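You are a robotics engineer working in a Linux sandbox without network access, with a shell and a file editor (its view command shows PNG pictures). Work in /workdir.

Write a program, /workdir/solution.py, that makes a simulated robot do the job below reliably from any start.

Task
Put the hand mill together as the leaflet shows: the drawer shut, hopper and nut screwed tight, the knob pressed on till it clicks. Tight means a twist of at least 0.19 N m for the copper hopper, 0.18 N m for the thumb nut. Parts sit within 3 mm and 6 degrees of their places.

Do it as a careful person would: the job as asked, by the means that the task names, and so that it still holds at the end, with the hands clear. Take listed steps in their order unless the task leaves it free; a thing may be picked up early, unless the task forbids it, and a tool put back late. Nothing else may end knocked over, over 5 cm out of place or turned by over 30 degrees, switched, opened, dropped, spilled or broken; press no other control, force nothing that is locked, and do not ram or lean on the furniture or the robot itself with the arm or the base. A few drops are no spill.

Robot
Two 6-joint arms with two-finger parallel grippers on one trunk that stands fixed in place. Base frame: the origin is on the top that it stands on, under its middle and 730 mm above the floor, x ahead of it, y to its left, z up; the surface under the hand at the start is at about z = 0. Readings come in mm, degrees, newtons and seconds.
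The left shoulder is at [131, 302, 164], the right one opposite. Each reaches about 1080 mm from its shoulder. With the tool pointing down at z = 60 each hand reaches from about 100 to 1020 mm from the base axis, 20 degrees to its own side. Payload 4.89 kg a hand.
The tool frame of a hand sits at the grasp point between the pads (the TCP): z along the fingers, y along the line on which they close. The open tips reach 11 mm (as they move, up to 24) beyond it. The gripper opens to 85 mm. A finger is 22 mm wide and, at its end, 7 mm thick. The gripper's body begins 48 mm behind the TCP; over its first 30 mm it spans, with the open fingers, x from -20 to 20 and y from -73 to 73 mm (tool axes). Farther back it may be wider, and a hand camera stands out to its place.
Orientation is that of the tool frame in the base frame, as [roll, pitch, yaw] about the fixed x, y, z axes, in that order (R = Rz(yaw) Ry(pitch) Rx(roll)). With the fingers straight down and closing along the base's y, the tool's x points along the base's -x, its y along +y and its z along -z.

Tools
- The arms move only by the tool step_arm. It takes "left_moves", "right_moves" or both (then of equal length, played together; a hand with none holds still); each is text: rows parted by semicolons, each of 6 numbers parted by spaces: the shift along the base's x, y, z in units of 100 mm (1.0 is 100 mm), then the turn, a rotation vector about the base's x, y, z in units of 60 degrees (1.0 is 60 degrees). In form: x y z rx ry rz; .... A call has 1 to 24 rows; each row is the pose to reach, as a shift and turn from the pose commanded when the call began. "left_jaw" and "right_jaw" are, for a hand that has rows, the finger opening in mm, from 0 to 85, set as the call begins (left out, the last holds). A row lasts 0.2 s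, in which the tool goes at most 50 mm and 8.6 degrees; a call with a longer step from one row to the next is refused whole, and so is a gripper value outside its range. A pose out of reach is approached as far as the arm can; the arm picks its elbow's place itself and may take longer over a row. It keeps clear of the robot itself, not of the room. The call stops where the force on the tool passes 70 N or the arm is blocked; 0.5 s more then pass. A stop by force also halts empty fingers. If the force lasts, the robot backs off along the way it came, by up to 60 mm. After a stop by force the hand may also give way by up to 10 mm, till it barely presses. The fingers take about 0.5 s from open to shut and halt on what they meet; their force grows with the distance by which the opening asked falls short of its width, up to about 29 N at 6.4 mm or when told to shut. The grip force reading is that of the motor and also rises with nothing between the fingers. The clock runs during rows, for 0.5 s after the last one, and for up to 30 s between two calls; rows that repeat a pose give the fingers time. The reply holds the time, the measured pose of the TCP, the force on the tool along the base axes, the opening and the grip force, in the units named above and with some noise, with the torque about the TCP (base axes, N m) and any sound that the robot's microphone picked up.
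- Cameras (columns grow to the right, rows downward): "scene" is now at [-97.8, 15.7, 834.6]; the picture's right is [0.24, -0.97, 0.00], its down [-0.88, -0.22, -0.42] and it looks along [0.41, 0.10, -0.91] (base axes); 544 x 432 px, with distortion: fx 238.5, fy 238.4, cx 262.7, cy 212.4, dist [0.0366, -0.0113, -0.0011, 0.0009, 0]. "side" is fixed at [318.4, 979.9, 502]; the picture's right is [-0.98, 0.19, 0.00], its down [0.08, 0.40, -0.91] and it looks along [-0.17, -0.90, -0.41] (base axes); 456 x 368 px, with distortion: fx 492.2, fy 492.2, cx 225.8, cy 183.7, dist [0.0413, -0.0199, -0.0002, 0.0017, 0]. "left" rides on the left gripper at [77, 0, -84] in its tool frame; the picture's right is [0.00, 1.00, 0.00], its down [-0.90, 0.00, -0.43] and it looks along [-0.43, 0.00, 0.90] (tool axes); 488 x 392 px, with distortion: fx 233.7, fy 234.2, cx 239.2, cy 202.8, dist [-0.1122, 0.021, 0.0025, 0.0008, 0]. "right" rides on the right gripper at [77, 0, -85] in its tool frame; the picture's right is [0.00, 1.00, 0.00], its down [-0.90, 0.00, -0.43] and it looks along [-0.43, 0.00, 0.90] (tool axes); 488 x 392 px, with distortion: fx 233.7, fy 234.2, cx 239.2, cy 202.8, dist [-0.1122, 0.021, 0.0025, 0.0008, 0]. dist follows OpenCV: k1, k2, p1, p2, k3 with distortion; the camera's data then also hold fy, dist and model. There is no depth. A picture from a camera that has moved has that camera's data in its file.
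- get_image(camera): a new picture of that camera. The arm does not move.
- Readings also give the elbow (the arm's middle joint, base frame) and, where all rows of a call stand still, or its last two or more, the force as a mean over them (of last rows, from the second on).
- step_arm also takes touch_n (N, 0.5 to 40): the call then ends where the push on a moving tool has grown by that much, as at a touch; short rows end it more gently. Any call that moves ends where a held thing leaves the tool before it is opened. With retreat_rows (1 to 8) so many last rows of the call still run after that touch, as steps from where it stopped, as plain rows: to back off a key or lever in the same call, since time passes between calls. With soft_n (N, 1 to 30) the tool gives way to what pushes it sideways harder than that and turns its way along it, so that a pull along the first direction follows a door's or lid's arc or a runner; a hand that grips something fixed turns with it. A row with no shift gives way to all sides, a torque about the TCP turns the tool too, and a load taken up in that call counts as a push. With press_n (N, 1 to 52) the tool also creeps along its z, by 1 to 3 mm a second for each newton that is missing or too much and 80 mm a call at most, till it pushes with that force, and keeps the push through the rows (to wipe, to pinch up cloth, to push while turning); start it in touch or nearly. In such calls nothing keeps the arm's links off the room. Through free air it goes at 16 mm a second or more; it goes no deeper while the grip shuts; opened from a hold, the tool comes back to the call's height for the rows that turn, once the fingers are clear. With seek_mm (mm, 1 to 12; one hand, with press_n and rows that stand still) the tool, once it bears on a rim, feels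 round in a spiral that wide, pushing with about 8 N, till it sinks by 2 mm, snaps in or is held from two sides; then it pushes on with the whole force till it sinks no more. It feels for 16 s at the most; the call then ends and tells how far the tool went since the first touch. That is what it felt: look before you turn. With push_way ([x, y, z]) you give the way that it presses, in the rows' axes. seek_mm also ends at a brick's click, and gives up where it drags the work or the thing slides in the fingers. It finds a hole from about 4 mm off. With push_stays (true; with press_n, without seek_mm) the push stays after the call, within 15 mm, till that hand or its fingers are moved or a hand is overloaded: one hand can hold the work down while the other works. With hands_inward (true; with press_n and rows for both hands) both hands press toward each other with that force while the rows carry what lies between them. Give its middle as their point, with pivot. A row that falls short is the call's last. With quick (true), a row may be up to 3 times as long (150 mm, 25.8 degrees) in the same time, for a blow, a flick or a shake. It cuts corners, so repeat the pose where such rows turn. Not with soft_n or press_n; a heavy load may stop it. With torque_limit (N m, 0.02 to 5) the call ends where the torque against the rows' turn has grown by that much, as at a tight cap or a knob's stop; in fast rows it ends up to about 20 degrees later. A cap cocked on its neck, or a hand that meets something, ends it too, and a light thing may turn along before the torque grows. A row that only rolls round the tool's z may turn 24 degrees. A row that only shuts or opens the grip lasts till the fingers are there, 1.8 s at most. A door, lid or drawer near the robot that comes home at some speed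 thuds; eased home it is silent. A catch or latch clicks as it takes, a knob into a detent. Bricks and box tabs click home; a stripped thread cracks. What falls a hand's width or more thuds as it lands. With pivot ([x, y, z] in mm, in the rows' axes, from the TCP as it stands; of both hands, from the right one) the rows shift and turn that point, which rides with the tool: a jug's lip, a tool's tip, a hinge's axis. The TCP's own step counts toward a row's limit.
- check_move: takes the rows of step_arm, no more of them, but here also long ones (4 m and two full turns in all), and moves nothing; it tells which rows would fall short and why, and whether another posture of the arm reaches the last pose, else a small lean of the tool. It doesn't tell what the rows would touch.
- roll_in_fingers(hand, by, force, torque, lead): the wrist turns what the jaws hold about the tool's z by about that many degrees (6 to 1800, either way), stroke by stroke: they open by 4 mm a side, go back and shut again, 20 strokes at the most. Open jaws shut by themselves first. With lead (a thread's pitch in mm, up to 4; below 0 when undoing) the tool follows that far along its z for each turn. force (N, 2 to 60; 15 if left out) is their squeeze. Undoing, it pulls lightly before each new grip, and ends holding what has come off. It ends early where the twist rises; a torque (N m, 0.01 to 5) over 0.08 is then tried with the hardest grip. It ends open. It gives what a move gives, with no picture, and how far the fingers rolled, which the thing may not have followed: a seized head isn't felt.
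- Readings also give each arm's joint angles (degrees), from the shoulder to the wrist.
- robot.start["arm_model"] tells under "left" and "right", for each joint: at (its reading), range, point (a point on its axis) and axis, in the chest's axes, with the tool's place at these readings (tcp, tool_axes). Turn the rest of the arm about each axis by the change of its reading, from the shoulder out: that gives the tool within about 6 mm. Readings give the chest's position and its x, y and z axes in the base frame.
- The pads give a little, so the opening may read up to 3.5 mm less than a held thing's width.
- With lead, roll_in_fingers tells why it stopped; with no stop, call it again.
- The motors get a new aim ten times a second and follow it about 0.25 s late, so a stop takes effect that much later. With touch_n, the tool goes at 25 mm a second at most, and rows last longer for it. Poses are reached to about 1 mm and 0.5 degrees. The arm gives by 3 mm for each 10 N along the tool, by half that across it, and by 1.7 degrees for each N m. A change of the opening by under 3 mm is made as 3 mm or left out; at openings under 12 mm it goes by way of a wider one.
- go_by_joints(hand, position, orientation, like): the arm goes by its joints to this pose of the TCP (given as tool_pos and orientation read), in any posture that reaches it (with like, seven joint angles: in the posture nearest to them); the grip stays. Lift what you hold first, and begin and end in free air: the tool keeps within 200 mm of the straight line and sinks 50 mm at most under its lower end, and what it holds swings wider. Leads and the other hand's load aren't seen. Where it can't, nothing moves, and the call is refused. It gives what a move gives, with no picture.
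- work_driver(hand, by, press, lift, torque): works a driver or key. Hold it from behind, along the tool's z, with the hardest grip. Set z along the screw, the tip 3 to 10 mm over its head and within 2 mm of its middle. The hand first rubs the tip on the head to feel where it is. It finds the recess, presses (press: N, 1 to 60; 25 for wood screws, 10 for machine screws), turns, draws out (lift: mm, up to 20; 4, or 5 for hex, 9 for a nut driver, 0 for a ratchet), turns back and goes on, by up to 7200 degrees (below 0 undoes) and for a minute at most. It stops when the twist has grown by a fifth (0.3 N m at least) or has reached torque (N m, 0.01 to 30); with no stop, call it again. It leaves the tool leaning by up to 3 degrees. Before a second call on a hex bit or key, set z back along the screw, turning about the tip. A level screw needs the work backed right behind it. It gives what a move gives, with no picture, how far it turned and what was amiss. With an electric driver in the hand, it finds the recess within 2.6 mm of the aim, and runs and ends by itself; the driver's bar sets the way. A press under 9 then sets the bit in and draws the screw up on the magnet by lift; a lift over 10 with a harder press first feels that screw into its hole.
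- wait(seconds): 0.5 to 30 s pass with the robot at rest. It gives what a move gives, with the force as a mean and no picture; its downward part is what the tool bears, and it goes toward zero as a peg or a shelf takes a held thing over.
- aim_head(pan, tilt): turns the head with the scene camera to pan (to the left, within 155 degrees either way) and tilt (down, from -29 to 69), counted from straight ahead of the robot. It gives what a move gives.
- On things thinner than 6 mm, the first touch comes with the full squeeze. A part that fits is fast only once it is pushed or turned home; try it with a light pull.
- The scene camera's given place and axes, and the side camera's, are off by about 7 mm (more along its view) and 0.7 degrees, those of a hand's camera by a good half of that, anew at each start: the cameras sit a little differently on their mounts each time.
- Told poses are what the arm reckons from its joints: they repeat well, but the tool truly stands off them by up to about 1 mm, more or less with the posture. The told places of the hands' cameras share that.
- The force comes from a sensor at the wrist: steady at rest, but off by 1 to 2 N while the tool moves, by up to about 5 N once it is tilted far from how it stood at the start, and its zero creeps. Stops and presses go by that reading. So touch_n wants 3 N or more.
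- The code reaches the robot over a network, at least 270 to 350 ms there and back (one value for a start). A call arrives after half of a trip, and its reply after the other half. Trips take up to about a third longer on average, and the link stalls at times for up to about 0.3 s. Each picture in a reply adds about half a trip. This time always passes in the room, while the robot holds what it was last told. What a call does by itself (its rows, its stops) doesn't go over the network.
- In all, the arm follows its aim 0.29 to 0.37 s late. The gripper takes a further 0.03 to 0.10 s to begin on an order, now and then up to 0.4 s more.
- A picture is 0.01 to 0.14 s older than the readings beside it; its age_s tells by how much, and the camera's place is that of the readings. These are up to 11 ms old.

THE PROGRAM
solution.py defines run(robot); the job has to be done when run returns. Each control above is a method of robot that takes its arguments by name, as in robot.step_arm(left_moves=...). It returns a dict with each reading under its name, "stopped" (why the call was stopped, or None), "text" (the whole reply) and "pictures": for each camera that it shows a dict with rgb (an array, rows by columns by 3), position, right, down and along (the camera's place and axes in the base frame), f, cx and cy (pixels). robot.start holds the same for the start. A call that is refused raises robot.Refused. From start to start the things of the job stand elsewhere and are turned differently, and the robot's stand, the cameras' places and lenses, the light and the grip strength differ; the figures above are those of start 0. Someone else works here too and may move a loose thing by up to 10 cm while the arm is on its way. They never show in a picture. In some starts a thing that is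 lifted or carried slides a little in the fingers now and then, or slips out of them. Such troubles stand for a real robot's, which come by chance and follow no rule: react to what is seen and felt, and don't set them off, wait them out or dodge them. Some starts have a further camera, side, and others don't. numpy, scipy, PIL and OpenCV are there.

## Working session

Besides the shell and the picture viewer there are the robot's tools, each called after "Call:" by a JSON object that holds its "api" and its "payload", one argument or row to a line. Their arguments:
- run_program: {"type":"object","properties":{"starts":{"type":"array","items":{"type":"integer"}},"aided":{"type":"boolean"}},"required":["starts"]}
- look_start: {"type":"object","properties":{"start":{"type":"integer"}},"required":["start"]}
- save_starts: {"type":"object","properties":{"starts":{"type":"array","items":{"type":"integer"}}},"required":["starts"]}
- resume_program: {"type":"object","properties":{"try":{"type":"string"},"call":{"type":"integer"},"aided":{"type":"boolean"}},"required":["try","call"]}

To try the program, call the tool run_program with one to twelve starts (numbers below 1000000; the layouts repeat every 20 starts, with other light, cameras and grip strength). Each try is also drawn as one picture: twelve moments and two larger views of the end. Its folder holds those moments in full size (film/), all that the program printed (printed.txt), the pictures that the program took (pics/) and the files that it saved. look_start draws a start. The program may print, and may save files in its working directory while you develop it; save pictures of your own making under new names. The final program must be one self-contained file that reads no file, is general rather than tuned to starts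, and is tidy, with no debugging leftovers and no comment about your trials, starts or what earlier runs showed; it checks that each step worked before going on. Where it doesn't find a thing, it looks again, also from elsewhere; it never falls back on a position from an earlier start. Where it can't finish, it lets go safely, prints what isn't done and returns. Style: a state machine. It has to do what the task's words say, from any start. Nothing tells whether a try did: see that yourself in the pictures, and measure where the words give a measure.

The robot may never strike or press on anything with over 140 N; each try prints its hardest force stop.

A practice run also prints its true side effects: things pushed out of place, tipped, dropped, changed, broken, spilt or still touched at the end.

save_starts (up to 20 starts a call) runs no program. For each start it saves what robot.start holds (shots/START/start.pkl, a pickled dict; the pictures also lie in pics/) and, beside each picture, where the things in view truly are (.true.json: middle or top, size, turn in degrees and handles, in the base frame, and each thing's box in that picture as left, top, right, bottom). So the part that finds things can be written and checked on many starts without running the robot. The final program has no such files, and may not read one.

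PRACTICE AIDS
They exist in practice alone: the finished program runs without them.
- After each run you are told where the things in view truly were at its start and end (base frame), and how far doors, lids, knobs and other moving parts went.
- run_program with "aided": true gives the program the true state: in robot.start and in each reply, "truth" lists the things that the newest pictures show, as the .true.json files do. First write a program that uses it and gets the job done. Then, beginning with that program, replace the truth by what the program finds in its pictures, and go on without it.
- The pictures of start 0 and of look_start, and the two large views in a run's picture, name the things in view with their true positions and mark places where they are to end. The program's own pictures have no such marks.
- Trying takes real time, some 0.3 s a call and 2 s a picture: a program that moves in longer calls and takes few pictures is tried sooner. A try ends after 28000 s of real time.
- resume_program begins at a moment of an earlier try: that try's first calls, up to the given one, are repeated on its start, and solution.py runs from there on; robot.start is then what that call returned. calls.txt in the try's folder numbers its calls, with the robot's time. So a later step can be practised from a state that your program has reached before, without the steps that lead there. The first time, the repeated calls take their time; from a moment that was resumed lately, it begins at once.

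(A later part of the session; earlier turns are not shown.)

```bash
cd /workdir; cat src/30_* src/50_*
```

```text
# ======================================================================================
# The robot's own shape: grippers, arms and the head's pole.
# ======================================================================================

CAMERA_PLACE = np.array([77.0, 0.0, -84.0])   # of a hand's camera, in its tool frame
CAMERA_SIGHT = np.array([-0.428, 0.0, 0.904])
PAD_LENGTH = 37.5


def fingertip(gap):
    """How far the fingertips reach beyond the TCP at this opening."""
    return np.sqrt(57.5 ** 2 - (gap / 2 - 5.5) ** 2) - 33.5


def link(a, b, half_width, half_depth):
    """A bar of the finger linkage between two (y, z) points."""
    a, b = np.r_[0, a], np.r_[0, b]
    return Box(BLACK, (-half_width, half_width), (-half_depth, half_depth),
               (-half_depth, norm(b - a) + half_depth), frame(a, b - a, X))


@functools.lru_cache(64)
def gripper(gap):
    """The hand with its camera, in the tool frame, at an opening of whole mm."""
    tip, half = fingertip(gap), gap / 2
    swing = np.arcsin((half - 5.5) / 57.5)
    knuckle = np.array([30.6, -83.5]) + 31.7 * np.array([np.cos(0.58 - swing), np.sin(0.58 - swing)])
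    solids = [rod(BLACK, 38, -142, -94), Box(BLACK, (-20, 20), (-42, 42), (-96, -70)),
              Box(BLACK, (-20, 20), (-22, 22), (-70, -52)), Box(BLACK, (66, 98), (-14, 14), (-110, -78)),
              Box(BLACK, (30, 70), (-8, 8), (-124, -96)), Box(BLACK, (-56, -26), (-22, 22), (-118, -78))]
    for side in (-1, 1):
        flip = np.array([side, 1])
        inner, outer = (half + 7.5, tip - 44.5) * flip, (half + 25.5, tip - 51) * flip
        solids += [Box(BLACK, (-11, 11), sorted((side * half, side * (half + 7.5))), (tip - PAD_LENGTH, tip)),
                   link((13.2, -77.5) * flip, inner, 19.5, 6), link(knuckle * flip, outer, 14, 6),
                   link((30.6, -83.5) * flip, knuckle * flip, 14, 6),
                   link((half + 11, tip - 38) * flip, outer, 13.5, 5),
                   link((half + 8.5, tip - 8) * flip, (half + 11.5, tip - 38) * flip, 8.5, 3.5)]
    return Model(*solids)


POLE = Model(rod(BLACK, 47, 0, 42), Box(BLACK, (-45, 45), (-30, 30), (42, 80)), Box(BLACK, (-90, 80), (-25, 25), (80, 112)),
             Box(BLACK, (-20, 20), (-16, 16), (108, 760)), Box(BLACK, (-170, 40), (-90, 90), (760, 900)))

HAND_BALLS = np.array([(0, 0, -120, 42), (0, 0, -80, 44), (84, 0, -95, 26), (52, 0, -112, 24), (-48, 0, -91, 30)]
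                      + [(0, side * y, z, r) for side in (-1, 1) for y, z, r in
                         ((52, -82, 24), (52, -48, 28), (20, -45, 26), (44, -18, 19), (44, 6, 17),
                          (16, -14, 19), (16, 12, 17))], float)


class Balls:
    """A row of balls that can stand in a camera's sight, like a Model."""

    def __init__(self, middles, radii):
        self.middles, self.radii = middles, radii
        self.middle = middles.mean(0)
        self.radius = (np.linalg.norm(middles - self.middle, axis=1) + radii).max()

    def cast(self, eye, rays):
        ahead = rays @ (self.middles - eye).T
        inside = self.radii ** 2 - ((self.middles - eye) ** 2).sum(1) + ahead ** 2
        depths = np.where((inside > 0) & (ahead > 0), ahead - np.sqrt(abs(inside)), np.inf)
        return depths.min(1), depths.argmin(1)


class Linkage:
    """One arm's kinematics. Postures are its six joint angles; the left arm mirrors the right."""

    # The links as rows of balls: first and last point of the skeleton, radius and number of balls.
    LINKS = [(0, 1, 72, 2), (2, 3, 60, 3), (3, 4, 52, 9), (4, 5, 57, 3), (5, 6, 42, 9), (6, 7, 42, 4),
             (7, 8, 42, 3), (8, 9, 42, 3)]

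    def __init__(self, description, chest, side):
        self.side = side
        points = carry(chest, description['point'])[[0, 1, 3, 4, 5, 6]]
        self.base, self.limits = points[0], np.array(description['range'])[[0, 1, 3, 4, 5, 6]]
        across = unit(points[1] - points[0])
        steps = np.diff(points, axis=0)
        self.offsets = steps[:4] @ across
        self.upper, self.fore = np.linalg.norm(steps[1:3] - np.outer(self.offsets[1:3], across), axis=1)
        self.wrist = norm(steps[4]) / np.sqrt(2)
        self.hand = self.wrist + norm(carry(chest, description['tcp']) - points[5])
        self.owner = np.repeat(np.arange(len(self.LINKS) + 1), [n for *_, n in self.LINKS] + [len(HAND_BALLS)])
        self.radii = np.r_[np.array([r for _, _, r, _ in self.LINKS])[self.owner[:-len(HAND_BALLS)]], HAND_BALLS[:, 3]]

    def skeleton(self, postures):
        """For each posture the points along the arm and the tool's pose."""
        pan, lift, elbow, pitch, bend, roll = np.radians(np.atleast_2d(postures)).T[:, :, None]
        ahead = X * np.cos(pan) + Y * np.sin(pan) * self.side
        left = np.cross(Z, ahead)
        across = left * self.side
        upper, fore, wrist = (ahead * np.sin(a) + Z * np.cos(a)
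                              for a in (lift, lift + elbow, lift + elbow - pitch + np.pi / 2))
        z = across * np.cos(bend) + np.cross(left, wrist) * np.sin(bend)
        x = -wrist * np.cos(roll) - np.cross(z, wrist) * np.sin(roll) * self.side
        start = self.base + 0 * ahead
        steps = [across * self.offsets[0], upper * self.upper, across * self.offsets[1], fore * self.fore,
                 across * self.offsets[3], wrist * self.wrist, z * self.wrist]
        points = np.stack([start * (1, 1, 0) + 20 * Z, start - 60 * Z] + list(itertools.accumulate([start] + steps)), 1)
        poses = np.tile(np.eye(4), (len(z), 1, 1))
        poses[:, :3] = np.stack([x, np.cross(z, x), z, points[:, -2] + z * self.hand], 2)
        return points, poses

    def poses(self, postures):
        return self.skeleton(postures)[1]

    def balls(self, postures):
        """For each posture the middles of the balls that cover the arm, and the tool's pose."""
        points, poses = self.skeleton(postures)
        rows = [points[:, a, None] + np.linspace(0, 1, n)[:, None] * (points[:, b] - points[:, a])[:, None]
                for a, b, _, n in self.LINKS]
        return np.concatenate(rows + [carry_all(poses, HAND_BALLS[:, :3])], 1), poses

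    def posture(self, T):
        """The elbow-up posture for a tool pose; None where there is none away from limits and singularities."""
        x, z = T[:3, 0], T[:3, 2]
        centre, offset = place_of(T) - z * self.hand - self.base, self.offsets.sum()
        if norm(centre[:2]) < offset + 40:
            return None
        pan = bearing(centre) - self.side * np.degrees(np.arcsin(offset / norm(centre[:2])))
        ahead, left = heading(pan), heading(pan + 90)
        wrist = unit(np.cross(z, left))
        u, v = (centre - wrist * self.wrist) @ ahead, (centre - wrist * self.wrist) @ Z
        cosine = (u * u + v * v - self.upper ** 2 - self.fore ** 2) / (2 * self.upper * self.fore)
        if not -1 < cosine < 0.96 or abs(z @ left) > 0.93:
            return None
        elbow = np.arccos(cosine)
        lift = np.arctan2(u, v) - np.arctan2(self.fore * np.sin(elbow), self.upper + self.fore * cosine)
        q = np.degrees([np.radians(pan * self.side), lift, elbow, lift + elbow + np.arctan2(wrist[2], wrist @ ahead),
                        np.arccos(z @ left * self.side), np.arctan2(np.cross(x, wrist) @ z, -x @ wrist) * self.side])
        return q if ((q > self.limits[:, 0] + 3) & (q < self.limits[:, 1] - 3)).all() else None

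    def own_room(self, balls):
        """The least distance between the arm's far and near links, for each posture."""
        least = np.inf
        for far, near in ((self.owner >= 5, self.owner <= 2), (self.owner == 8, self.owner == 4)):
            least = np.minimum(least, ball_gap(balls[:, far], self.radii[far], balls[:, near], self.radii[near]))
        return least


def carry_all(poses, points):
    return points @ poses[:, :3, :3].transpose(0, 2, 1) + poses[:, None, :3, 3]


def ball_gap(a, a_radii, b, b_radii):
    """The least distance between two sets of balls, for each posture."""
    squares = (a * a).sum(-1)[..., None] + (b * b).sum(-1)[..., None, :] - 2 * a @ np.swapaxes(b, -1, -2)
    return (np.sqrt(np.maximum(squares, 0)) - a_radii[:, None] - b_radii).min((-1, -2))
# ======================================================================================
# Motion: the arms, the room that they have, and the paths that they take.
# ======================================================================================

JOINT_WEIGHTS = np.array([1, 1, 0.8, 0.5, 0.5, 0.3])


class Hitch(Exception):
    """A step did not go as planned."""


@dataclass
class Load:
    """A part in a hand, with its pose in the tool frame."""
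    part: Part
    hold: np.ndarray


class Arm:
    """An arm with its hand: readings, the camera's mount, the load, and moves along given poses."""

    def __init__(self, rig, name, side):
        self.rig, self.name, self.side = rig, name, side
        start = rig.robot.start
        chest = frame(start['chest position'], start['chest axes'][2], start['chest axes'][0])
        self.linkage = Linkage(start['arm_model'][name], chest, side)
        self.mount = np.eye(4)
        self.load = None
        self.home = shift(420, -350 * side, 420) @ turn(180 * Y)
        self.waiting = self.linkage.posture(self.home)   # where it is counted on to be while the other arm works

    def reading(self, key):
        return np.array(self.rig.readings[f'{self.name}_{key}'], float)

    @property
    def pose(self):
        T = shift(self.reading('tool_pos'))
        T[:3, :3] = Rotation.from_euler('xyz', self.reading('orientation'), degrees=True).as_matrix()
        return T

    @property
    def posture(self):
        return self.reading('joint angles')[[0, 1, 3, 4, 5, 6]]

    @property
    def gap(self):
        return float(np.clip(self.reading('finger_gap'), 0, 85))

    def rows(self, poses):
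        here = self.pose
        return ';'.join(' '.join(f'{v:.5f}' for v in np.r_[(place_of(T) - place_of(here)) / 100,
                                                          turn_vector(T @ inverse(here)) / 60]) for T in poses)

    def follow(self, poses, jaw=None, **options):
        """Go through poses that lie a row apart; returns why the arm stopped early, or None."""
        if jaw is not None:
            options[f'{self.name}_jaw'] = float(np.clip(jaw, 0, 85))
        for first in range(0, len(poses), 20):
            rows = {f'{self.name}_moves': self.rows(poses[first:first + 20])}
            reply = self.rig.call('step_arm', **rows, **options)
            if self.load and ('left the tool' in reply['text'] or self.gap < self.load.part.band[0] - 6):
                name, self.load = self.load.part.name, None
                raise Hitch(f'the {name} slipped out of the fingers')
            if reply['stopped'] or 'out of reach' in reply['text']:
                return reply['stopped'] or 'out of reach'
        return None

    def line(self, T, pace=25.0, **options):
        """Go straight to a pose, by about `pace` mm a row."""
        here = self.pose
        count = max(norm(place_of(T) - place_of(here)) / pace, norm(turn_vector(T @ inverse(here))) / 6, 1)
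        count = int(np.ceil(count))
        return self.follow([blend(here, T, (k + 1) / count) for k in range(count)], **options)

    def stay(self, rows=3, **options):
        return self.follow([self.pose] * rows, **options)

    def settle(self, T):
        """Go straight to a pose and take out what the arm misses it by."""
        for _ in range(3):
            stop = self.line(T, 10)
            if stop or norm(place_of(T) - place_of(self.pose)) < 0.25:
                break
        return stop

    def strain(self, T):
        """How awkward a pose is for this arm; None if it is out of reach."""
        posture = self.linkage.posture(T)
        if posture is None:
            return None
        _, _, elbow, _, bend, roll = posture
        return ((roll / 110) ** 2 + ((bend - 90) / 35) ** 2 + max(elbow - 140, 35 - elbow, 0) / 8
                + max(T[1, 3] * self.side + 50, 0) / 80)

    @contextlib.contextmanager
    def stationed(self, T):
        """Count on this arm for a while to wait at a pose."""
        usual, self.waiting = self.waiting, self.linkage.posture(T)
        try:
            yield
        finally:
            self.waiting = usual

    def look(self):
        picture = self.rig.call('get_image', camera=self.name)['pictures'][self.name]
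        return View(picture, self.mount, self.screens())

    def screens(self):
        """What of the robot can stand in this hand's sight."""
        found = []
        for arm in self.rig.arms:
            links = arm.linkage
            far = links.owner < (5 if arm is self else 8)
            found += [(gripper(round(arm.gap)), arm.pose),
                      (Balls(links.balls(arm.posture)[0][0, far], links.radii[far] + 5), np.eye(4))]
        return found


class Rig:
    """The robot, and what is known to stand around it."""

    OWN_MARGIN, ARM_MARGIN, THING_MARGIN = 24.0, 18.0, 10.0

    def __init__(self, robot):
        self.robot, self.readings, self.reply = robot, dict(robot.start), robot.start
        self.arms = [Arm(self, 'left', -1), Arm(self, 'right', 1)]
        self.things = {'pole': (POLE, np.eye(4))}
        self.bounds = np.array([(-1000.0, -600.0, 0.0), (650.0, 600.0, 1100.0)])
        self.chance = np.random.default_rng(0)
        self.heard = []

    def call(self, control, **arguments):
        try:
            self.reply = getattr(self.robot, control)(**arguments)
        except self.robot.Refused as refusal:
            raise Hitch(f'{control} was refused: {refusal}')
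        self.readings.update(self.reply)
        self.heard += [line for line in self.reply['text'].splitlines() if line.startswith('heard')]
        return self.reply

    @contextlib.contextmanager
    def supposing(self, **changes):
        """Reckon for a while with things placed otherwise; None leaves a thing out."""
        real = self.things
        self.things = {name: placed for name, placed in {**real, **changes}.items() if placed}
        try:
            yield
        finally:
            self.things = real

    def other(self, arm):
        return self.arms[arm is self.arms[0]]

    def nearer_first(self, place):
        return sorted(self.arms, key=lambda arm: place[1] * arm.side)

    def employ(self, arm):
        """Have the other arm wait where it is counted on to be."""
        other = self.other(arm)
        if abs(other.posture - other.waiting).max() > 5:
            self.travel(other, other.linkage.poses(other.waiting)[0])

    def arm_room(self, arm, postures, partner=None, whole=True, load=None):
        """For each posture, by how much the arm stays outside all margins.

        `partner` is the other arm's posture. Unless `whole`, hand and load are left to closer checks.
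        """
        links, other, load = arm.linkage, self.other(arm), load or arm.load
        balls, poses = links.balls(postures)
        others = other.linkage.balls(other.posture if partner is None else partner)[0]
        hand = (links.owner == 8) & (not whole)
        room = np.min([links.own_room(balls) - self.OWN_MARGIN,
                       ball_gap(balls[:, ~hand], links.radii[~hand], others, links.radii) - self.ARM_MARGIN,
                       ball_gap(balls, links.radii, others[:, ~hand], links.radii[~hand]) - self.ARM_MARGIN], axis=0)
        moving = (links.owner >= 2) & ~hand
        balls, radii = balls[:, moving], links.radii[moving]
        if whole and load:
            hull = load.part.model.hull
            points = carry(load.hold, hull[::len(hull) // 40 + 1])
            balls, radii = np.hstack([balls, carry_all(poses, points)]), np.r_[radii, np.full(len(points), 4.0)]
        gaps = np.minimum(balls - self.bounds[0], self.bounds[1] - balls).min(-1)
        for model, T in self.things.values():
            gaps = np.minimum(gaps, model.gap_within(carry(inverse(T), balls), 100))
        return np.minimum(room, (gaps - radii).min(1) - self.THING_MARGIN)

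    def route(self, arm, goal):
        """Postures from the present one to the goal, between which the joints can move evenly."""
        links, ends = arm.linkage, np.array([arm.posture, goal])
        lack = min(self.arm_room(arm, ends[:1])[0], 0) - 2

        def advance(a, b):
            """The last free posture on the way from a to b. A margin broken at the start must soon be regained."""
            line = between(a, b, 1.0)
            away = np.linalg.norm((line - ends[0]) * JOINT_WEIGHTS, axis=1)
            free = self.arm_room(arm, line) >= np.interp(away, (4, 20), (lack, -2))
            free &= (abs(line[:, 4] - 90) < 72) & (line[:, 2] > 12)
            return b if free.all() else line[max(free.argmin() - 3, 0)]

        def grow(tree, aim):
            """Trees are lists of branches, each of which runs from the root to a tip."""
            branch = min(tree, key=lambda branch: norm((branch[-1] - aim) * JOINT_WEIGHTS))
            tree.append(branch + [advance(branch[-1], aim)])
            return tree[-1]

        if self.arm_room(arm, goal)[0] < -2:
            return None
        raised = [links.posture(shift(0, 0, up) @ T) for up in (60, 130, 220) for T in links.poses(ends)]
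        aims = [goal] + [q for q in raised if q is not None]
        trees = [[[end]] for end in ends]
        for attempt in range(400):
            aim = aims[attempt] if attempt < len(aims) else np.clip(
                aims[self.chance.integers(len(aims))] + self.chance.normal(size=6) * 16 / JOINT_WEIGHTS,
                links.limits[:, 0] + 5, links.limits[:, 1] - 5)
            side = attempt // 2 % 2 if attempt >= len(aims) else max(attempt - 1, 0) % 2
            first = grow(trees[side], aim)
            second = grow(trees[1 - side], first[-1])
            if second[-1] is first[-1]:
                path = first + second[-2::-1]
                return shortened(path[::-1] if side else path, lambda a, b: advance(a, b) is b)
        return None

    def travel(self, arm, T, jaw=None):
        """Take the hand through free air to a pose."""
        goal = arm.linkage.posture(T)
        path = None if goal is None else self.route(arm, goal)
        if path is None:
            raise Hitch(f'the {arm.name} arm finds no way')
        poses = arm.linkage.poses(np.vstack([between(a, b, 0.2) for a, b in zip(path, path[1:])]))
        turns = Rotation.from_matrix(poses[1:, :3, :3] @ poses[:-1, :3, :3].transpose(0, 2, 1)).magnitude()
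        steps = np.maximum(np.linalg.norm(np.diff(poses[:, :3, 3], axis=0), axis=1) / (30 if arm.load else 38),
                           np.degrees(turns) / 6.5)
        marks = np.searchsorted(np.cumsum(steps), np.linspace(0, steps.sum(), int(steps.sum()) + 2)[1:-1])
        stop = arm.follow(list(poses[marks]) + [T], jaw)
        if stop:
            raise Hitch(f'the {arm.name} arm was stopped on its way: {stop}')


def between(a, b, step):
    return np.linspace(a, b, int(abs((b - a) * JOINT_WEIGHTS).max() / step) + 2)


def shortened(path, joins):
    """Cut the corners of a path wherever `joins` allows the direct way."""
    for _ in range(2):
        points = [q for a, b in zip(path, path[1:]) for q in np.linspace(a, b, 5)[:-1]] + [path[-1]]
        path, at = [points[0]], 0
        while at < len(points) - 1:
            at = next((k for k in range(len(points) - 1, at + 1, -1) if joins(points[at], points[k])), at + 1)
            path.append(points[at])
        path.reverse()
    return path
```

```bash
cd /workdir; cat src/40_* src/45_*
```

```text
# ======================================================================================
# Vision: models are laid over pictures and moved until their edges meet the pictures'.
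# ======================================================================================

class View:
    """A picture with its camera.

    `mount` is a correction that all pictures of a camera share; `screens` are the (model, pose)
    pairs that stood in its sight when it was taken.
    """

    def __init__(self, picture, mount, screens=()):
        self.rgb = cv2.GaussianBlur(np.float32(picture['rgb']), (0, 0), 0.5)
        self.height, self.width = self.rgb.shape[:2]
        self.focal = np.array([picture['f'], picture.get('fy', picture['f'])])
        self.centre = np.array([picture['cx'], picture['cy']])
        self.lens = np.array(picture.get('dist', np.zeros(5)), float)
        self.told = frame(picture['position'], picture['along'], picture['right'])
        self.mount = mount
        self.screens = list(screens)
        self.blurred = functools.cache(lambda width: cv2.GaussianBlur(self.rgb, (0, 0), width * 0.4))

    @property
    def pose(self):
        return self.told @ self.mount

    @property
    def eye(self):
        return place_of(self.pose)

    def pixels(self, local):
        """Pixels of points given in the camera's own frame."""
        k1, k2, p1, p2, k3 = self.lens
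        depth = np.maximum(local[..., 2], 1e-3)
        x, y = np.clip(local[..., 0] / depth, -2, 2), np.clip(local[..., 1] / depth, -2, 2)
        r2 = x * x + y * y
        scale = 1 + r2 * (k1 + r2 * (k2 + r2 * k3))
        scale = np.where(r2 > 3.5, 10, scale)
        bent = np.stack([x * scale + 2 * p1 * x * y + p2 * (r2 + 2 * x * x),
                         y * scale + 2 * p2 * x * y + p1 * (r2 + 2 * y * y)], -1)
        return bent * self.focal + self.centre

    def project(self, points):
        return self.pixels(carry(inverse(self.pose), points))

    def rays(self, pixels):
        K = np.array([[self.focal[0], 0, self.centre[0]], [0, self.focal[1], self.centre[1]], [0, 0, 1]])
        flat = cv2.undistortPointsIter(np.float64(pixels).reshape(-1, 1, 2), K, self.lens, None, None, (3, 20, 1e-6))
        return unit(np.insert(flat.reshape(-1, 2), 2, 1, axis=1)) @ self.pose[:3, :3].T

    def shows(self, pixels, border=2):
        return ((pixels >= border) & (pixels < (self.width - 1 - border, self.height - 1 - border))).all(-1)

    def unblocked(self, points, blockers):
        """Which points the robot and the (model, pose) pairs in `blockers` leave in sight."""
        sight = points - self.eye
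        return depths_to(self.screens + list(blockers), self.eye, unit(sight)) > np.linalg.norm(sight, axis=1) - 1


def depths_to(things, eye, rays):
    """How far each ray goes before it meets one of the (model, pose) pairs."""
    depths = np.full(len(rays), np.inf)
    for model, T in things:
        middle = carry(T, model.middle) - eye
        near = np.flatnonzero(middle @ middle - (rays @ middle) ** 2 < model.radius ** 2)
        if len(near):
            depths[near] = np.minimum(depths[near], model.cast(carry(inverse(T), eye), rays[near] @ T[:3, :3])[0])
    return depths


def sample(image, pixels):
    pixels = np.float32(pixels)
    return cv2.remap(image, pixels[..., 0], pixels[..., 1], cv2.INTER_LINEAR, borderMode=cv2.BORDER_REPLICATE)


def warmth_of(rgb):
    return (rgb[..., 0] - rgb[..., 2]) / (rgb[..., 0] + rgb[..., 2] + 16)


def likeness(rgb, stuff):
    """From 0 to 1: how well colours suit a material."""
    warmth, yellowness = warmth_of(rgb), (rgb[..., 1] - rgb[..., 2]) / (rgb[..., 0] + rgb[..., 2] + 16)
    return np.exp(-0.5 * (((warmth - stuff[..., 0]) / 0.17) ** 2 + ((yellowness - warmth * stuff[..., 2]) / 0.05) ** 2))


def steepness(change):
    """The size of a change of colour, with more weight on hue than on light."""
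    return np.sqrt(change.mean(-1) ** 2 + (change[..., 0] - change[..., 2]) ** 2
                   + 4 * (change[..., 1] - change[..., ::2].mean(-1)) ** 2)


class Trace:
    """The visible edges of a model at a pose in one view."""

    def __init__(self, view, model, T, blockers=(), fineness=30):
        self.view = view
        pixel = norm(carry(T, model.middle) - view.eye) / view.focal[0]
        spacing = float(np.sqrt(2) ** np.round(2 * np.log2(max(2.2 * pixel, model.radius / fineness))))
        found = model.contour(carry(inverse(T), view.eye), spacing)
        points = carry(T, found[0])
        keep = view.shows(view.project(points)) & view.unblocked(points, blockers)
        self.points, self.tangents, self.across, self.weight, self.inside, self.outside = (a[keep] for a in found)

    def image(self, T):
        """Per edge point: its pixel, and the directions along the edge and out of it."""
        view, L = self.view, inverse(self.view.pose) @ T
        pixels = view.pixels(carry(L, self.points))
        along = unit(view.pixels(carry(L, self.points + 0.1 * self.tangents)) - pixels)
        outward = view.pixels(carry(L, self.points + 0.1 * self.across)) - pixels
        normals = along[:, ::-1] * (1, -1)
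        return pixels, along, normals * np.where((outward * normals).sum(1) < 0, -1, 1)[:, None]

    def matches(self, T, reach):
        """Per edge point: pixel, outward normal, offset of the picture's edge along it, and its merit."""
        view = self.view
        pixels, along, normals = self.image(T)
        steps = np.arange(-reach - 1.5, reach + 1.6, 0.5)
        lines = pixels[:, None] + steps[:, None] * normals[:, None]
        rgb = sum(sample(view.rgb, lines + side * along[:, None]) for side in (-1, 0, 1)) / 3

        slope = steepness(rgb[:, :-2] - rgb[:, 2:])
        left, middle, right = slope[:, 1:-3], slope[:, 2:-2], slope[:, 3:-1]
        inner, outer, steps = rgb[:, :-6], rgb[:, 6:], steps[3:-3]
        strength = middle / ((inner + outer).mean(2) / 2 + 25)
        merit = strength / (strength + EDGE_HALF) * ((middle >= left) & (middle > right))
        merit *= self.agreement(inner, outer) * (view.shows(lines[:, :-6], 1) & view.shows(lines[:, 6:], 1))

        rows = np.arange(len(pixels))
        best = (merit * np.exp(-0.5 * (steps / reach) ** 2)).argmax(1)
        a, b, c = left[rows, best], middle[rows, best], right[rows, best]
        offset = steps[best] + 0.5 * np.clip(0.5 * (c - a) / np.maximum(2 * b - a - c, 1e-9), -0.5, 0.5)
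        return pixels, normals, offset, merit[rows, best]

    def agreement(self, inner, outer):
        """How well the colours on the two sides of an edge suit the materials expected there."""
        warmer, lighter = (self.inside - self.outside).T[:2, :, None]
        plain = abs(warmer) > 0.05 + 0.4 * np.maximum(self.inside, self.outside)[:, :1]
        by_warmth = (warmth_of(inner) - warmth_of(outer)) * np.sign(warmer) / (0.03 + 0.15 * abs(warmer))
        by_light = np.where((inner - outer).sum(2) * lighter > 0, 1, 0.3)
        return np.where(plain, np.clip(by_warmth, 0.1, 1), np.where(abs(lighter) > 0.27, by_light, 1))


EDGE_HALF = 0.05  # the edge strength that counts as half an edge


def small_move(x):
    return shift(x[:3]) @ turn(x[3:])


def fit(model, T, views, reaches=(6, 4, 3, 2, 2), stiffness=None, blockers=(), mounts=()):
    """Move a model until its edges lie on the pictures' edges; returns the pose.

    `stiffness` (6 x 6) holds the pose near T: shifts of the model's middle, then turns, in base
    axes. The camera mounts listed in `mounts` are refined along with it, in place.
    """
    stiffness = np.eye(6) * 1e-3 if stiffness is None else stiffness
    start, size = T, 6 + 6 * len(mounts)
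    for reach in reaches:
        traces = [t for t in (Trace(v, model, T, blockers) for v in views) if len(t.points) > 5]
        for _ in range(2):
            found = [t.matches(T, reach) for t in traces]
            middle = carry(T, model.middle)
            blocks = [edge_rows(t, T, middle, m[1], mounts) for t, m in zip(traces, found)]
            if not blocks:
                return T
            J, wanted = np.vstack(blocks), np.concatenate([m[2] for m in found])
            trust = np.concatenate([m[3] ** 2 * t.weight for t, m in zip(traces, found)])
            prior, off = np.eye(size) * 0.02, np.zeros(size)
            prior[:6, :6] = stiffness
            off[:6] = np.r_[middle - carry(start, model.middle), turn_vector(T @ inverse(start))]
            x = np.zeros(size)
            for scale in (reach, reach / 2, reach / 4):
                w = trust / (1 + ((wanted - J @ x) / scale) ** 2) ** 2
                x = np.linalg.solve(J.T @ (J * w[:, None]) + prior, J.T @ (w * wanted) - prior @ off)
            T = shift(middle) @ small_move(x[:6]) @ shift(-middle) @ T
            for k, mount in enumerate(mounts):
                mount[:] = mount @ small_move(x[6 + 6 * k:12 + 6 * k])
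    return T


def edge_rows(trace, T, middle, normals, mounts):
    """How far each edge point moves along its normal, in pixels, per unit of each unknown."""
    view, camera = trace.view, trace.view.pose
    points = carry(T, trace.points)
    local = carry(inverse(camera), points)
    pixels = view.pixels(local)
    slope = np.column_stack([((view.pixels(local + 0.01 * e) - pixels) * normals).sum(1) * 100 for e in (X, Y, Z)])
    pull = slope @ camera[:3, :3].T
    columns = [pull, np.radians(np.cross(points - middle, pull))]
    for mount in mounts:
        columns.append(np.hstack([slope, np.radians(np.cross(local, slope))]) * -float(mount is view.mount))
    return np.hstack(columns)


def edge_score(model, T, views, blockers=(), credit=None):
    """From 0 to 1: how much of the model's visible edges the pictures show where they should be.

    `credit` gives, for a view, how much an edge counts at each pixel.
    """
    got = total = 0.0
    for view in views:
        trace = Trace(view, model, T, blockers)
        if len(trace.points) > 5:
            pixels, normals, offset, merit = trace.matches(T, 2)
            found = (pixels + normals * offset[:, None])[:, None]
            across, along = (steepness(sample(view.blurred(2), found + step) - sample(view.blurred(2), found - step))[:, 0]
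                             for step in (0.7 * normals[:, None], 0.7 * normals[:, None, ::-1] * (1, -1)))
            merit = merit ** 2 / (merit ** 2 + (0.4 * (1 - merit)) ** 2) * (across / np.hypot(across, along + 1e-6)) ** 6
            if credit:
                merit *= sample(credit(view), found)[:, 0]
            got += trace.weight @ (merit * np.exp(-0.5 * (offset / 1.2) ** 2))
            total += trace.weight.sum()
    return got / (total + 5)


def colour_score(model, T, views, blockers=()):
    """From 0 to 1: how much of the model's visible surface shows the colour of its material."""
    found = []
    for view in views:
        eye = carry(inverse(T), view.eye)
        across = frame(model.middle, model.middle - eye, X)
        grid = np.linspace(-model.radius, model.radius, 24)
        rays = unit(carry(across, [(x, y, 0) for x in grid for y in grid]) - eye)
        depths, solids = model.cast(eye, rays)
        met = solids >= 0
        points = carry(T, eye + rays[met] * depths[met, None])
        pixels = view.project(points)
        seen = view.shows(pixels) & view.unblocked(points, blockers)
        if seen.any():
            found.append(likeness(sample(view.rgb, pixels[None, seen])[0], model.stuffs[solids[met][seen]]))
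    return float(np.concatenate(found).mean()) if found else 0.0


def hole_score(model, T, views):
    """From 0 to 1: how well the pictures agree that the model's underside has a dark hole and its top has none."""
    votes = [0.5]
    spots = np.array([0 * Z] + [8 * heading(a) for a in range(0, 360, 30)])
    for view, (level, facing) in itertools.product(views, ((0, -1), (model.high[2], 1))):
        points = carry(T, spots + Z * level)
        if angle_between(T[:3, 2] * facing, view.eye - points[0]) < 50 and view.unblocked(points[:1], ())[0]:
            light = sample(view.rgb, view.project(points)[None])[0, :, 0]
            dark = np.clip((0.85 - light[0] / (np.percentile(light[1:], 25) + 1)) / 0.25, 0, 1)
            votes += [dark if facing < 0 else 1 - dark] * 3
    return float(np.mean(votes))
# ======================================================================================
# Search: finding things of which nothing is known but their shape and colour.
# ======================================================================================

UPRIGHT = np.diag([1e-3, 1e-3, 1e5, 1e5, 1e5, 1e-3])   # a stiffness that lets a thing slide and turn on the table


def stiffness_in(T, *values):
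    """A stiffness that is given along and about the axes of a pose."""
    axes = np.kron(np.eye(2), T[:3, :3])
    return axes @ np.diag(values) @ axes.T


def best_views(views, place, radius, blockers, count):
    """The views that show a ball best: near, unblocked, and from different sides."""
    points = place + radius * 0.7 * np.array([0 * Z, 0.3 * Z] + [heading(a) for a in range(0, 360, 45)])
    worth = np.array([(v.shows(v.project(points)) & v.unblocked(points, blockers)).mean() ** 3
                      / norm(place - v.eye) for v in views])
    ways, chosen = unit(np.reshape([place - v.eye for v in views], (-1, 3))), []
    while views and len(chosen) < count and worth.max() > 5e-5:
        chosen.append(worth.argmax())
        worth *= np.minimum(np.linalg.norm(ways - ways[chosen[-1]], axis=1) / 0.6, 1)
    return [views[k] for k in chosen]


def grain_of(model):
    """The step in which places are tried for a model."""
    return np.clip(model.radius / 12, 3, 11)


def sweep(model, T, shifts, views, blockers):
    """For each of many shifts of a pose, roughly how well the model's edges suit the pictures."""
    got, total, middle = 0.0, 10.0, carry(T, model.middle)
    for view in views:
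        trace = Trace(view, model, T, blockers, fineness=8)
        if len(trace.points) > 3:
            width = max(grain_of(model) * view.focal[0] / norm(middle - view.eye), 1.5)
            normals = trace.image(T)[2][:, None] * width * 0.8
            pixels = view.project(carry(T, trace.points)[:, None] + shifts)
            inner, outer = (sample(view.blurred(round(width)), pixels + side * normals) for side in (-1, 1))
            strength = steepness(inner - outer) / ((inner + outer).mean(2) / 2 + 25)
            merit = strength / (strength + 0.25) * trace.agreement(inner, outer) * view.shows(pixels)
            got += trace.weight @ (merit * (0.3 + likeness(inner, trace.inside[:, None])))
            total += trace.weight.sum()
    return got / total + np.zeros(len(shifts))


class Ground:
    """A grid over the table with the heights of what loose things can rest on."""

    STEP = 4.0

    def __init__(self, low, high, supports):
        self.low = np.array(low, float)
        self.cells = np.stack(np.meshgrid(*(np.arange(a, b, self.STEP) for a, b in zip(low, high)), [0.0],
                                          indexing='ij'), -1)[:, :, 0]
        eye, points = Z * 1e6, self.cells.reshape(-1, 3)
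        for model, T in supports:
            depths = model.cast(carry(inverse(T), eye), unit(points * (1, 1, 0) - eye) @ T[:3, :3])[0]
            points[:, 2] = np.maximum(points[:, 2], eye[2] + depths * unit(points - eye)[:, 2])

    def level(self, points):
        i, j = np.moveaxis(np.rint((points[..., :2] - self.low) / self.STEP).astype(int), -1, 0)
        return self.cells[np.clip(i, 0, self.cells.shape[0] - 1), np.clip(j, 0, self.cells.shape[1] - 1), 2]

    def dropped(self, model, T, shifts):
        """The level shifts of a pose, each with the height at which the model meets the ground."""
        points = carry(T, model.hull[::len(model.hull) // 90 + 1]) + shifts[:, None]
        return shifts + Z * (self.level(points) - points[..., 2]).max(1)[:, None]

    def spread(self, model, R, place, reach):
        """A pose with the turn R, and the shifts of it that lay the model on the ground all round a place."""
        grain, T = grain_of(model), shift(place) @ R @ shift(-model.middle)
        steps = np.arange(-(reach // grain), reach // grain + 1) * grain
        shifts = self.dropped(model, T, np.array([(x, y, 0) for x in steps for y in steps if np.hypot(x, y) <= reach]))
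        usual = Z * np.median(shifts[:, 2])
        return shift(usual) @ T, shifts - usual

    def rested(self, part, T):
        """The nearest pose in which a part lies flat on the ground; None if it is tilted far from all."""
        up = T[2, :3]
        spin = turn(Z * (bearing(up) - 180) * part.round)
        flat = min((carry(spin, turn(rest)[2, :3]) for rest in part.rests), key=lambda v: angle_between(v, up))
        if angle_between(flat, up) > 20:
            return None
        axis = unit(np.cross(T[:3, :3] @ flat, Z))
        T = turn_about(carry(T, part.model.middle), axis * angle_between(flat, up)) @ T
        return shift(self.dropped(part.model, T, np.zeros((1, 3)))[0]) @ T

    def bears_flat(self, part, T):
        flat = self.rested(part, T)
        return flat is not None and abs(flat - T)[:3, :3].max() < 0.01 and abs(flat[2, 3] - T[2, 3]) < 0.5


@dataclass
class Sighting:
    pose: np.ndarray
    score: float
    views: list = ()


def best_of(sightings):
    return max(sightings, key=lambda sighting: sighting.score, default=Sighting(np.eye(4), 0.0))


def judged(model, T, views, blockers=(), credit=None):
    colour = min(colour_score(model, T, views, blockers) / 0.6, 1)
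    return Sighting(T, edge_score(model, T, views, blockers, credit) * colour, views)


def scan(model, choices, views, blockers=(), stiffness=None, keep=2):
    """The likeliest poses of a model, fitted to the views. Each choice is a pose with shifts to try."""
    if not views:
        return []
    rough = []
    for T, shifts in choices:
        scores = sweep(model, T, shifts, views, blockers)
        rough.append(Sighting(shift(shifts[scores.argmax()]) @ T, scores.max()))
    rough.sort(key=lambda sighting: -sighting.score)
    pixel = norm(carry(rough[0].pose, model.middle) - views[0].eye) / views[0].focal[0]
    first = round(np.clip(1.2 * grain_of(model) / pixel, 4, 14))
    return [fit(model, s.pose, views, (first, (first + 3) // 2, 2, 2), stiffness, blockers) for s in rough[:keep]]


def scan_upright(model, yaws, place, reach, views, ground, blockers=()):
    """The best sighting of a big thing that stands on the ground."""
    choices = [ground.spread(model, turn(Z * yaw), place, reach) for yaw in yaws]
    return best_of(judged(model, T, views, blockers) for T in scan(model, choices, views, (), UPRIGHT, keep=3))


def turns_of(part, rest):
    """Turns near enough to every way in which a part can lie in this rest."""
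    count = 1 if part.round and norm(rest) % 180 == 0 else round(min(part.model.radius * 0.7, 36))
    return [turn(Z * yaw) @ turn(rest) for yaw in np.arange(count) * 360 / count]


def ways_to_lie(part):
    """Its rests, and for a round part also aslant against something."""
    return part.rests + (Y * 40,) * part.round


class Backdrop:
    """What a view would show if there were nothing but the known things."""

    def __init__(self, view, things):
        self.view = view
        grid = np.stack(np.meshgrid(np.arange(1.0, view.width + 1, 3), np.arange(1.0, view.height + 1, 3)), -1)
        self.shape, self.rays = grid.shape[:2], view.rays(grid)
        self.depths = np.full(len(self.rays), 2000.0)
        self.add(view.screens + things)

    def add(self, things):
        """Sets `bare`, the pixels of level ground, and `corners`, where unexplained edges meet."""
        view = self.view
        self.depths = np.minimum(self.depths, depths_to(things, view.eye, self.rays))
        z = np.maximum(view.eye[2] + self.depths * self.rays[:, 2], 0).reshape(self.shape)
        high, low = ndimage.maximum_filter(z, 3), ndimage.minimum_filter(z, 3)
        self.bare = np.float32((high < 26) & (high - low < 2)).repeat(3, 0).repeat(3, 1)[:view.height, :view.width]
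        scale = (0.3 + 0.7 * self.bare[..., None]) / (view.blurred(8).mean(2, keepdims=True) + 25)
        dx, dy = (np.gradient(view.blurred(2), axis=k) * scale for k in (0, 1))
        a, b, c = (cv2.GaussianBlur(product.mean(2), (0, 0), 4) for product in (dx * dx, dx * dy, dy * dy))
        self.corners = np.sqrt(np.maximum(a + c - np.hypot(a - c, 2 * b), 0))

    def signs(self, stuff):
        """Per pixel, how much speaks for a small thing of this material."""
        alike = cv2.erode(likeness(self.view.rgb, np.float32(stuff)), np.ones((3, 3)))
        return np.sqrt(self.corners * cv2.GaussianBlur(alike, (0, 0), 3))

    def sees(self, points):
        """The numbers of the points that are in sight, with their rows, columns and distances."""
        pixels, distances = self.view.project(points), np.linalg.norm(points - self.view.eye, axis=1)
        seen = np.flatnonzero(self.view.shows(pixels, 5))
        rows, columns = np.int32(pixels[seen, ::-1].T + 0.5)
        free = ndimage.minimum_filter(self.depths.reshape(self.shape), 3)[rows // 3, columns // 3] > distances[seen] - 10
        return seen[free], rows[free], columns[free], distances[seen[free]]


class Search:
    """Finds loose parts in a set of views."""

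    PLAIN, SURE, LIKELY = 0.48, 0.38, 0.2   # scores

    def __init__(self, ground, known):
        self.ground, self.known, self.backdrops = ground, list(known), {}

    def add_views(self, views):
        self.backdrops.update({view: Backdrop(view, self.known) for view in views})

    def add_things(self, things):
        self.known += things
        for backdrop in self.backdrops.values():
            backdrop.add(things)

    def spots(self, part, height, count):
        """The places where, at this height, most is seen that has a part's colour and is not known yet."""
        points = self.ground.cells.reshape(-1, 3) + height * Z
        evidence, weights = np.zeros(len(points)), np.full(len(points), 0.3)
        for backdrop in self.backdrops.values():
            seen, rows, columns, distances = backdrop.sees(points)
            weights[seen] += (330 / distances) ** 2
            evidence[seen] += (330 / distances) ** 2 * backdrop.signs(part.model.main_stuff)[rows, columns]
        low = ndimage.maximum_filter(self.ground.cells[..., 2], 3) < 30
        evidence = (ndimage.gaussian_filter((evidence / weights).reshape(low.shape) * low, 1.5) * low).ravel()
        for _ in range(count):
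            if evidence.max() > 0.03:
                place = points[evidence.argmax()] - height * Z
                evidence[np.linalg.norm((points - place)[:, :2], axis=1) < part.model.radius + 10] = 0
                yield place

    def judged(self, part, T, views):
        """Edges that known things may have caused count less, and a part can't lie inside another."""
        sighting = judged(part.model, T, views, self.known, lambda view: 0.5 + 0.5 * self.backdrops[view].bare)
        if part.blind:
            sighting.score *= 0.5 + 0.5 * hole_score(part.model, T, views)
        if any(distance(part.model, T, *placed, reach=0) < -5 for placed in self.known):
            sighting.score *= 0.5
        return sighting

    def settled(self, part, T, views):
        """The sighting at a freely fitted pose, or lying flat if that suits the views nearly as well."""
        free, flat = self.judged(part, T, views), self.ground.rested(part, T)
        free.score *= 0.85
        if flat is None or free.score < 0.1:
            return free
        return best_of([free, self.judged(part, fit(part.model, flat, views, (3, 2, 2), UPRIGHT, self.known), views)])

    def at(self, part, place, rests, enough=1.0):
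        """The best sighting of a part that covers this place, trying the rests until a score is enough."""
        model, best = part.model, best_of([])
        views = best_views(list(self.backdrops), place + Z * model.radius / 2, model.radius, self.known, 4)
        for rest in rests:
            choices = [self.ground.spread(model, R, place, model.radius) for R in turns_of(part, rest)]
            best = best_of([best] + [self.settled(part, T, views) for T in scan(model, choices, views, self.known)])
            if best.score > enough:
                break
        return best

    def best(self, part, thorough):
        """The best sighting of a part anywhere. Unless thorough, it is only looked for upright."""
        top, best = part.model.high[2], best_of([])
        tries = [(place, part.rests[:1]) for place in self.spots(part, top - 6, 4)] if top > 100 else []
        rests = ways_to_lie(part) if thorough else part.rests[:1]
        for place, rests in tries + [(place, rests) for place in self.spots(part, 10, 5 if thorough else 2)]:
            best = best_of([best, self.at(part, place, rests, self.PLAIN)])
            if best.score > (self.SURE if thorough else self.PLAIN):
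                break
        return best

    def find(self, parts):
        """The best sighting of each part. Those that are sure become known things."""
        found = {}
        for thorough, least in ((False, self.PLAIN), (True, self.SURE)):
            for part in sorted(parts, key=lambda part: part.model.main_stuff == STEEL or -part.model.radius):
                if part not in found or found[part].score <= self.PLAIN:
                    found[part] = self.best(part, thorough)
                    if found[part].score > least:
                        self.add_things([(part.model, found[part].pose)])
        return found
```

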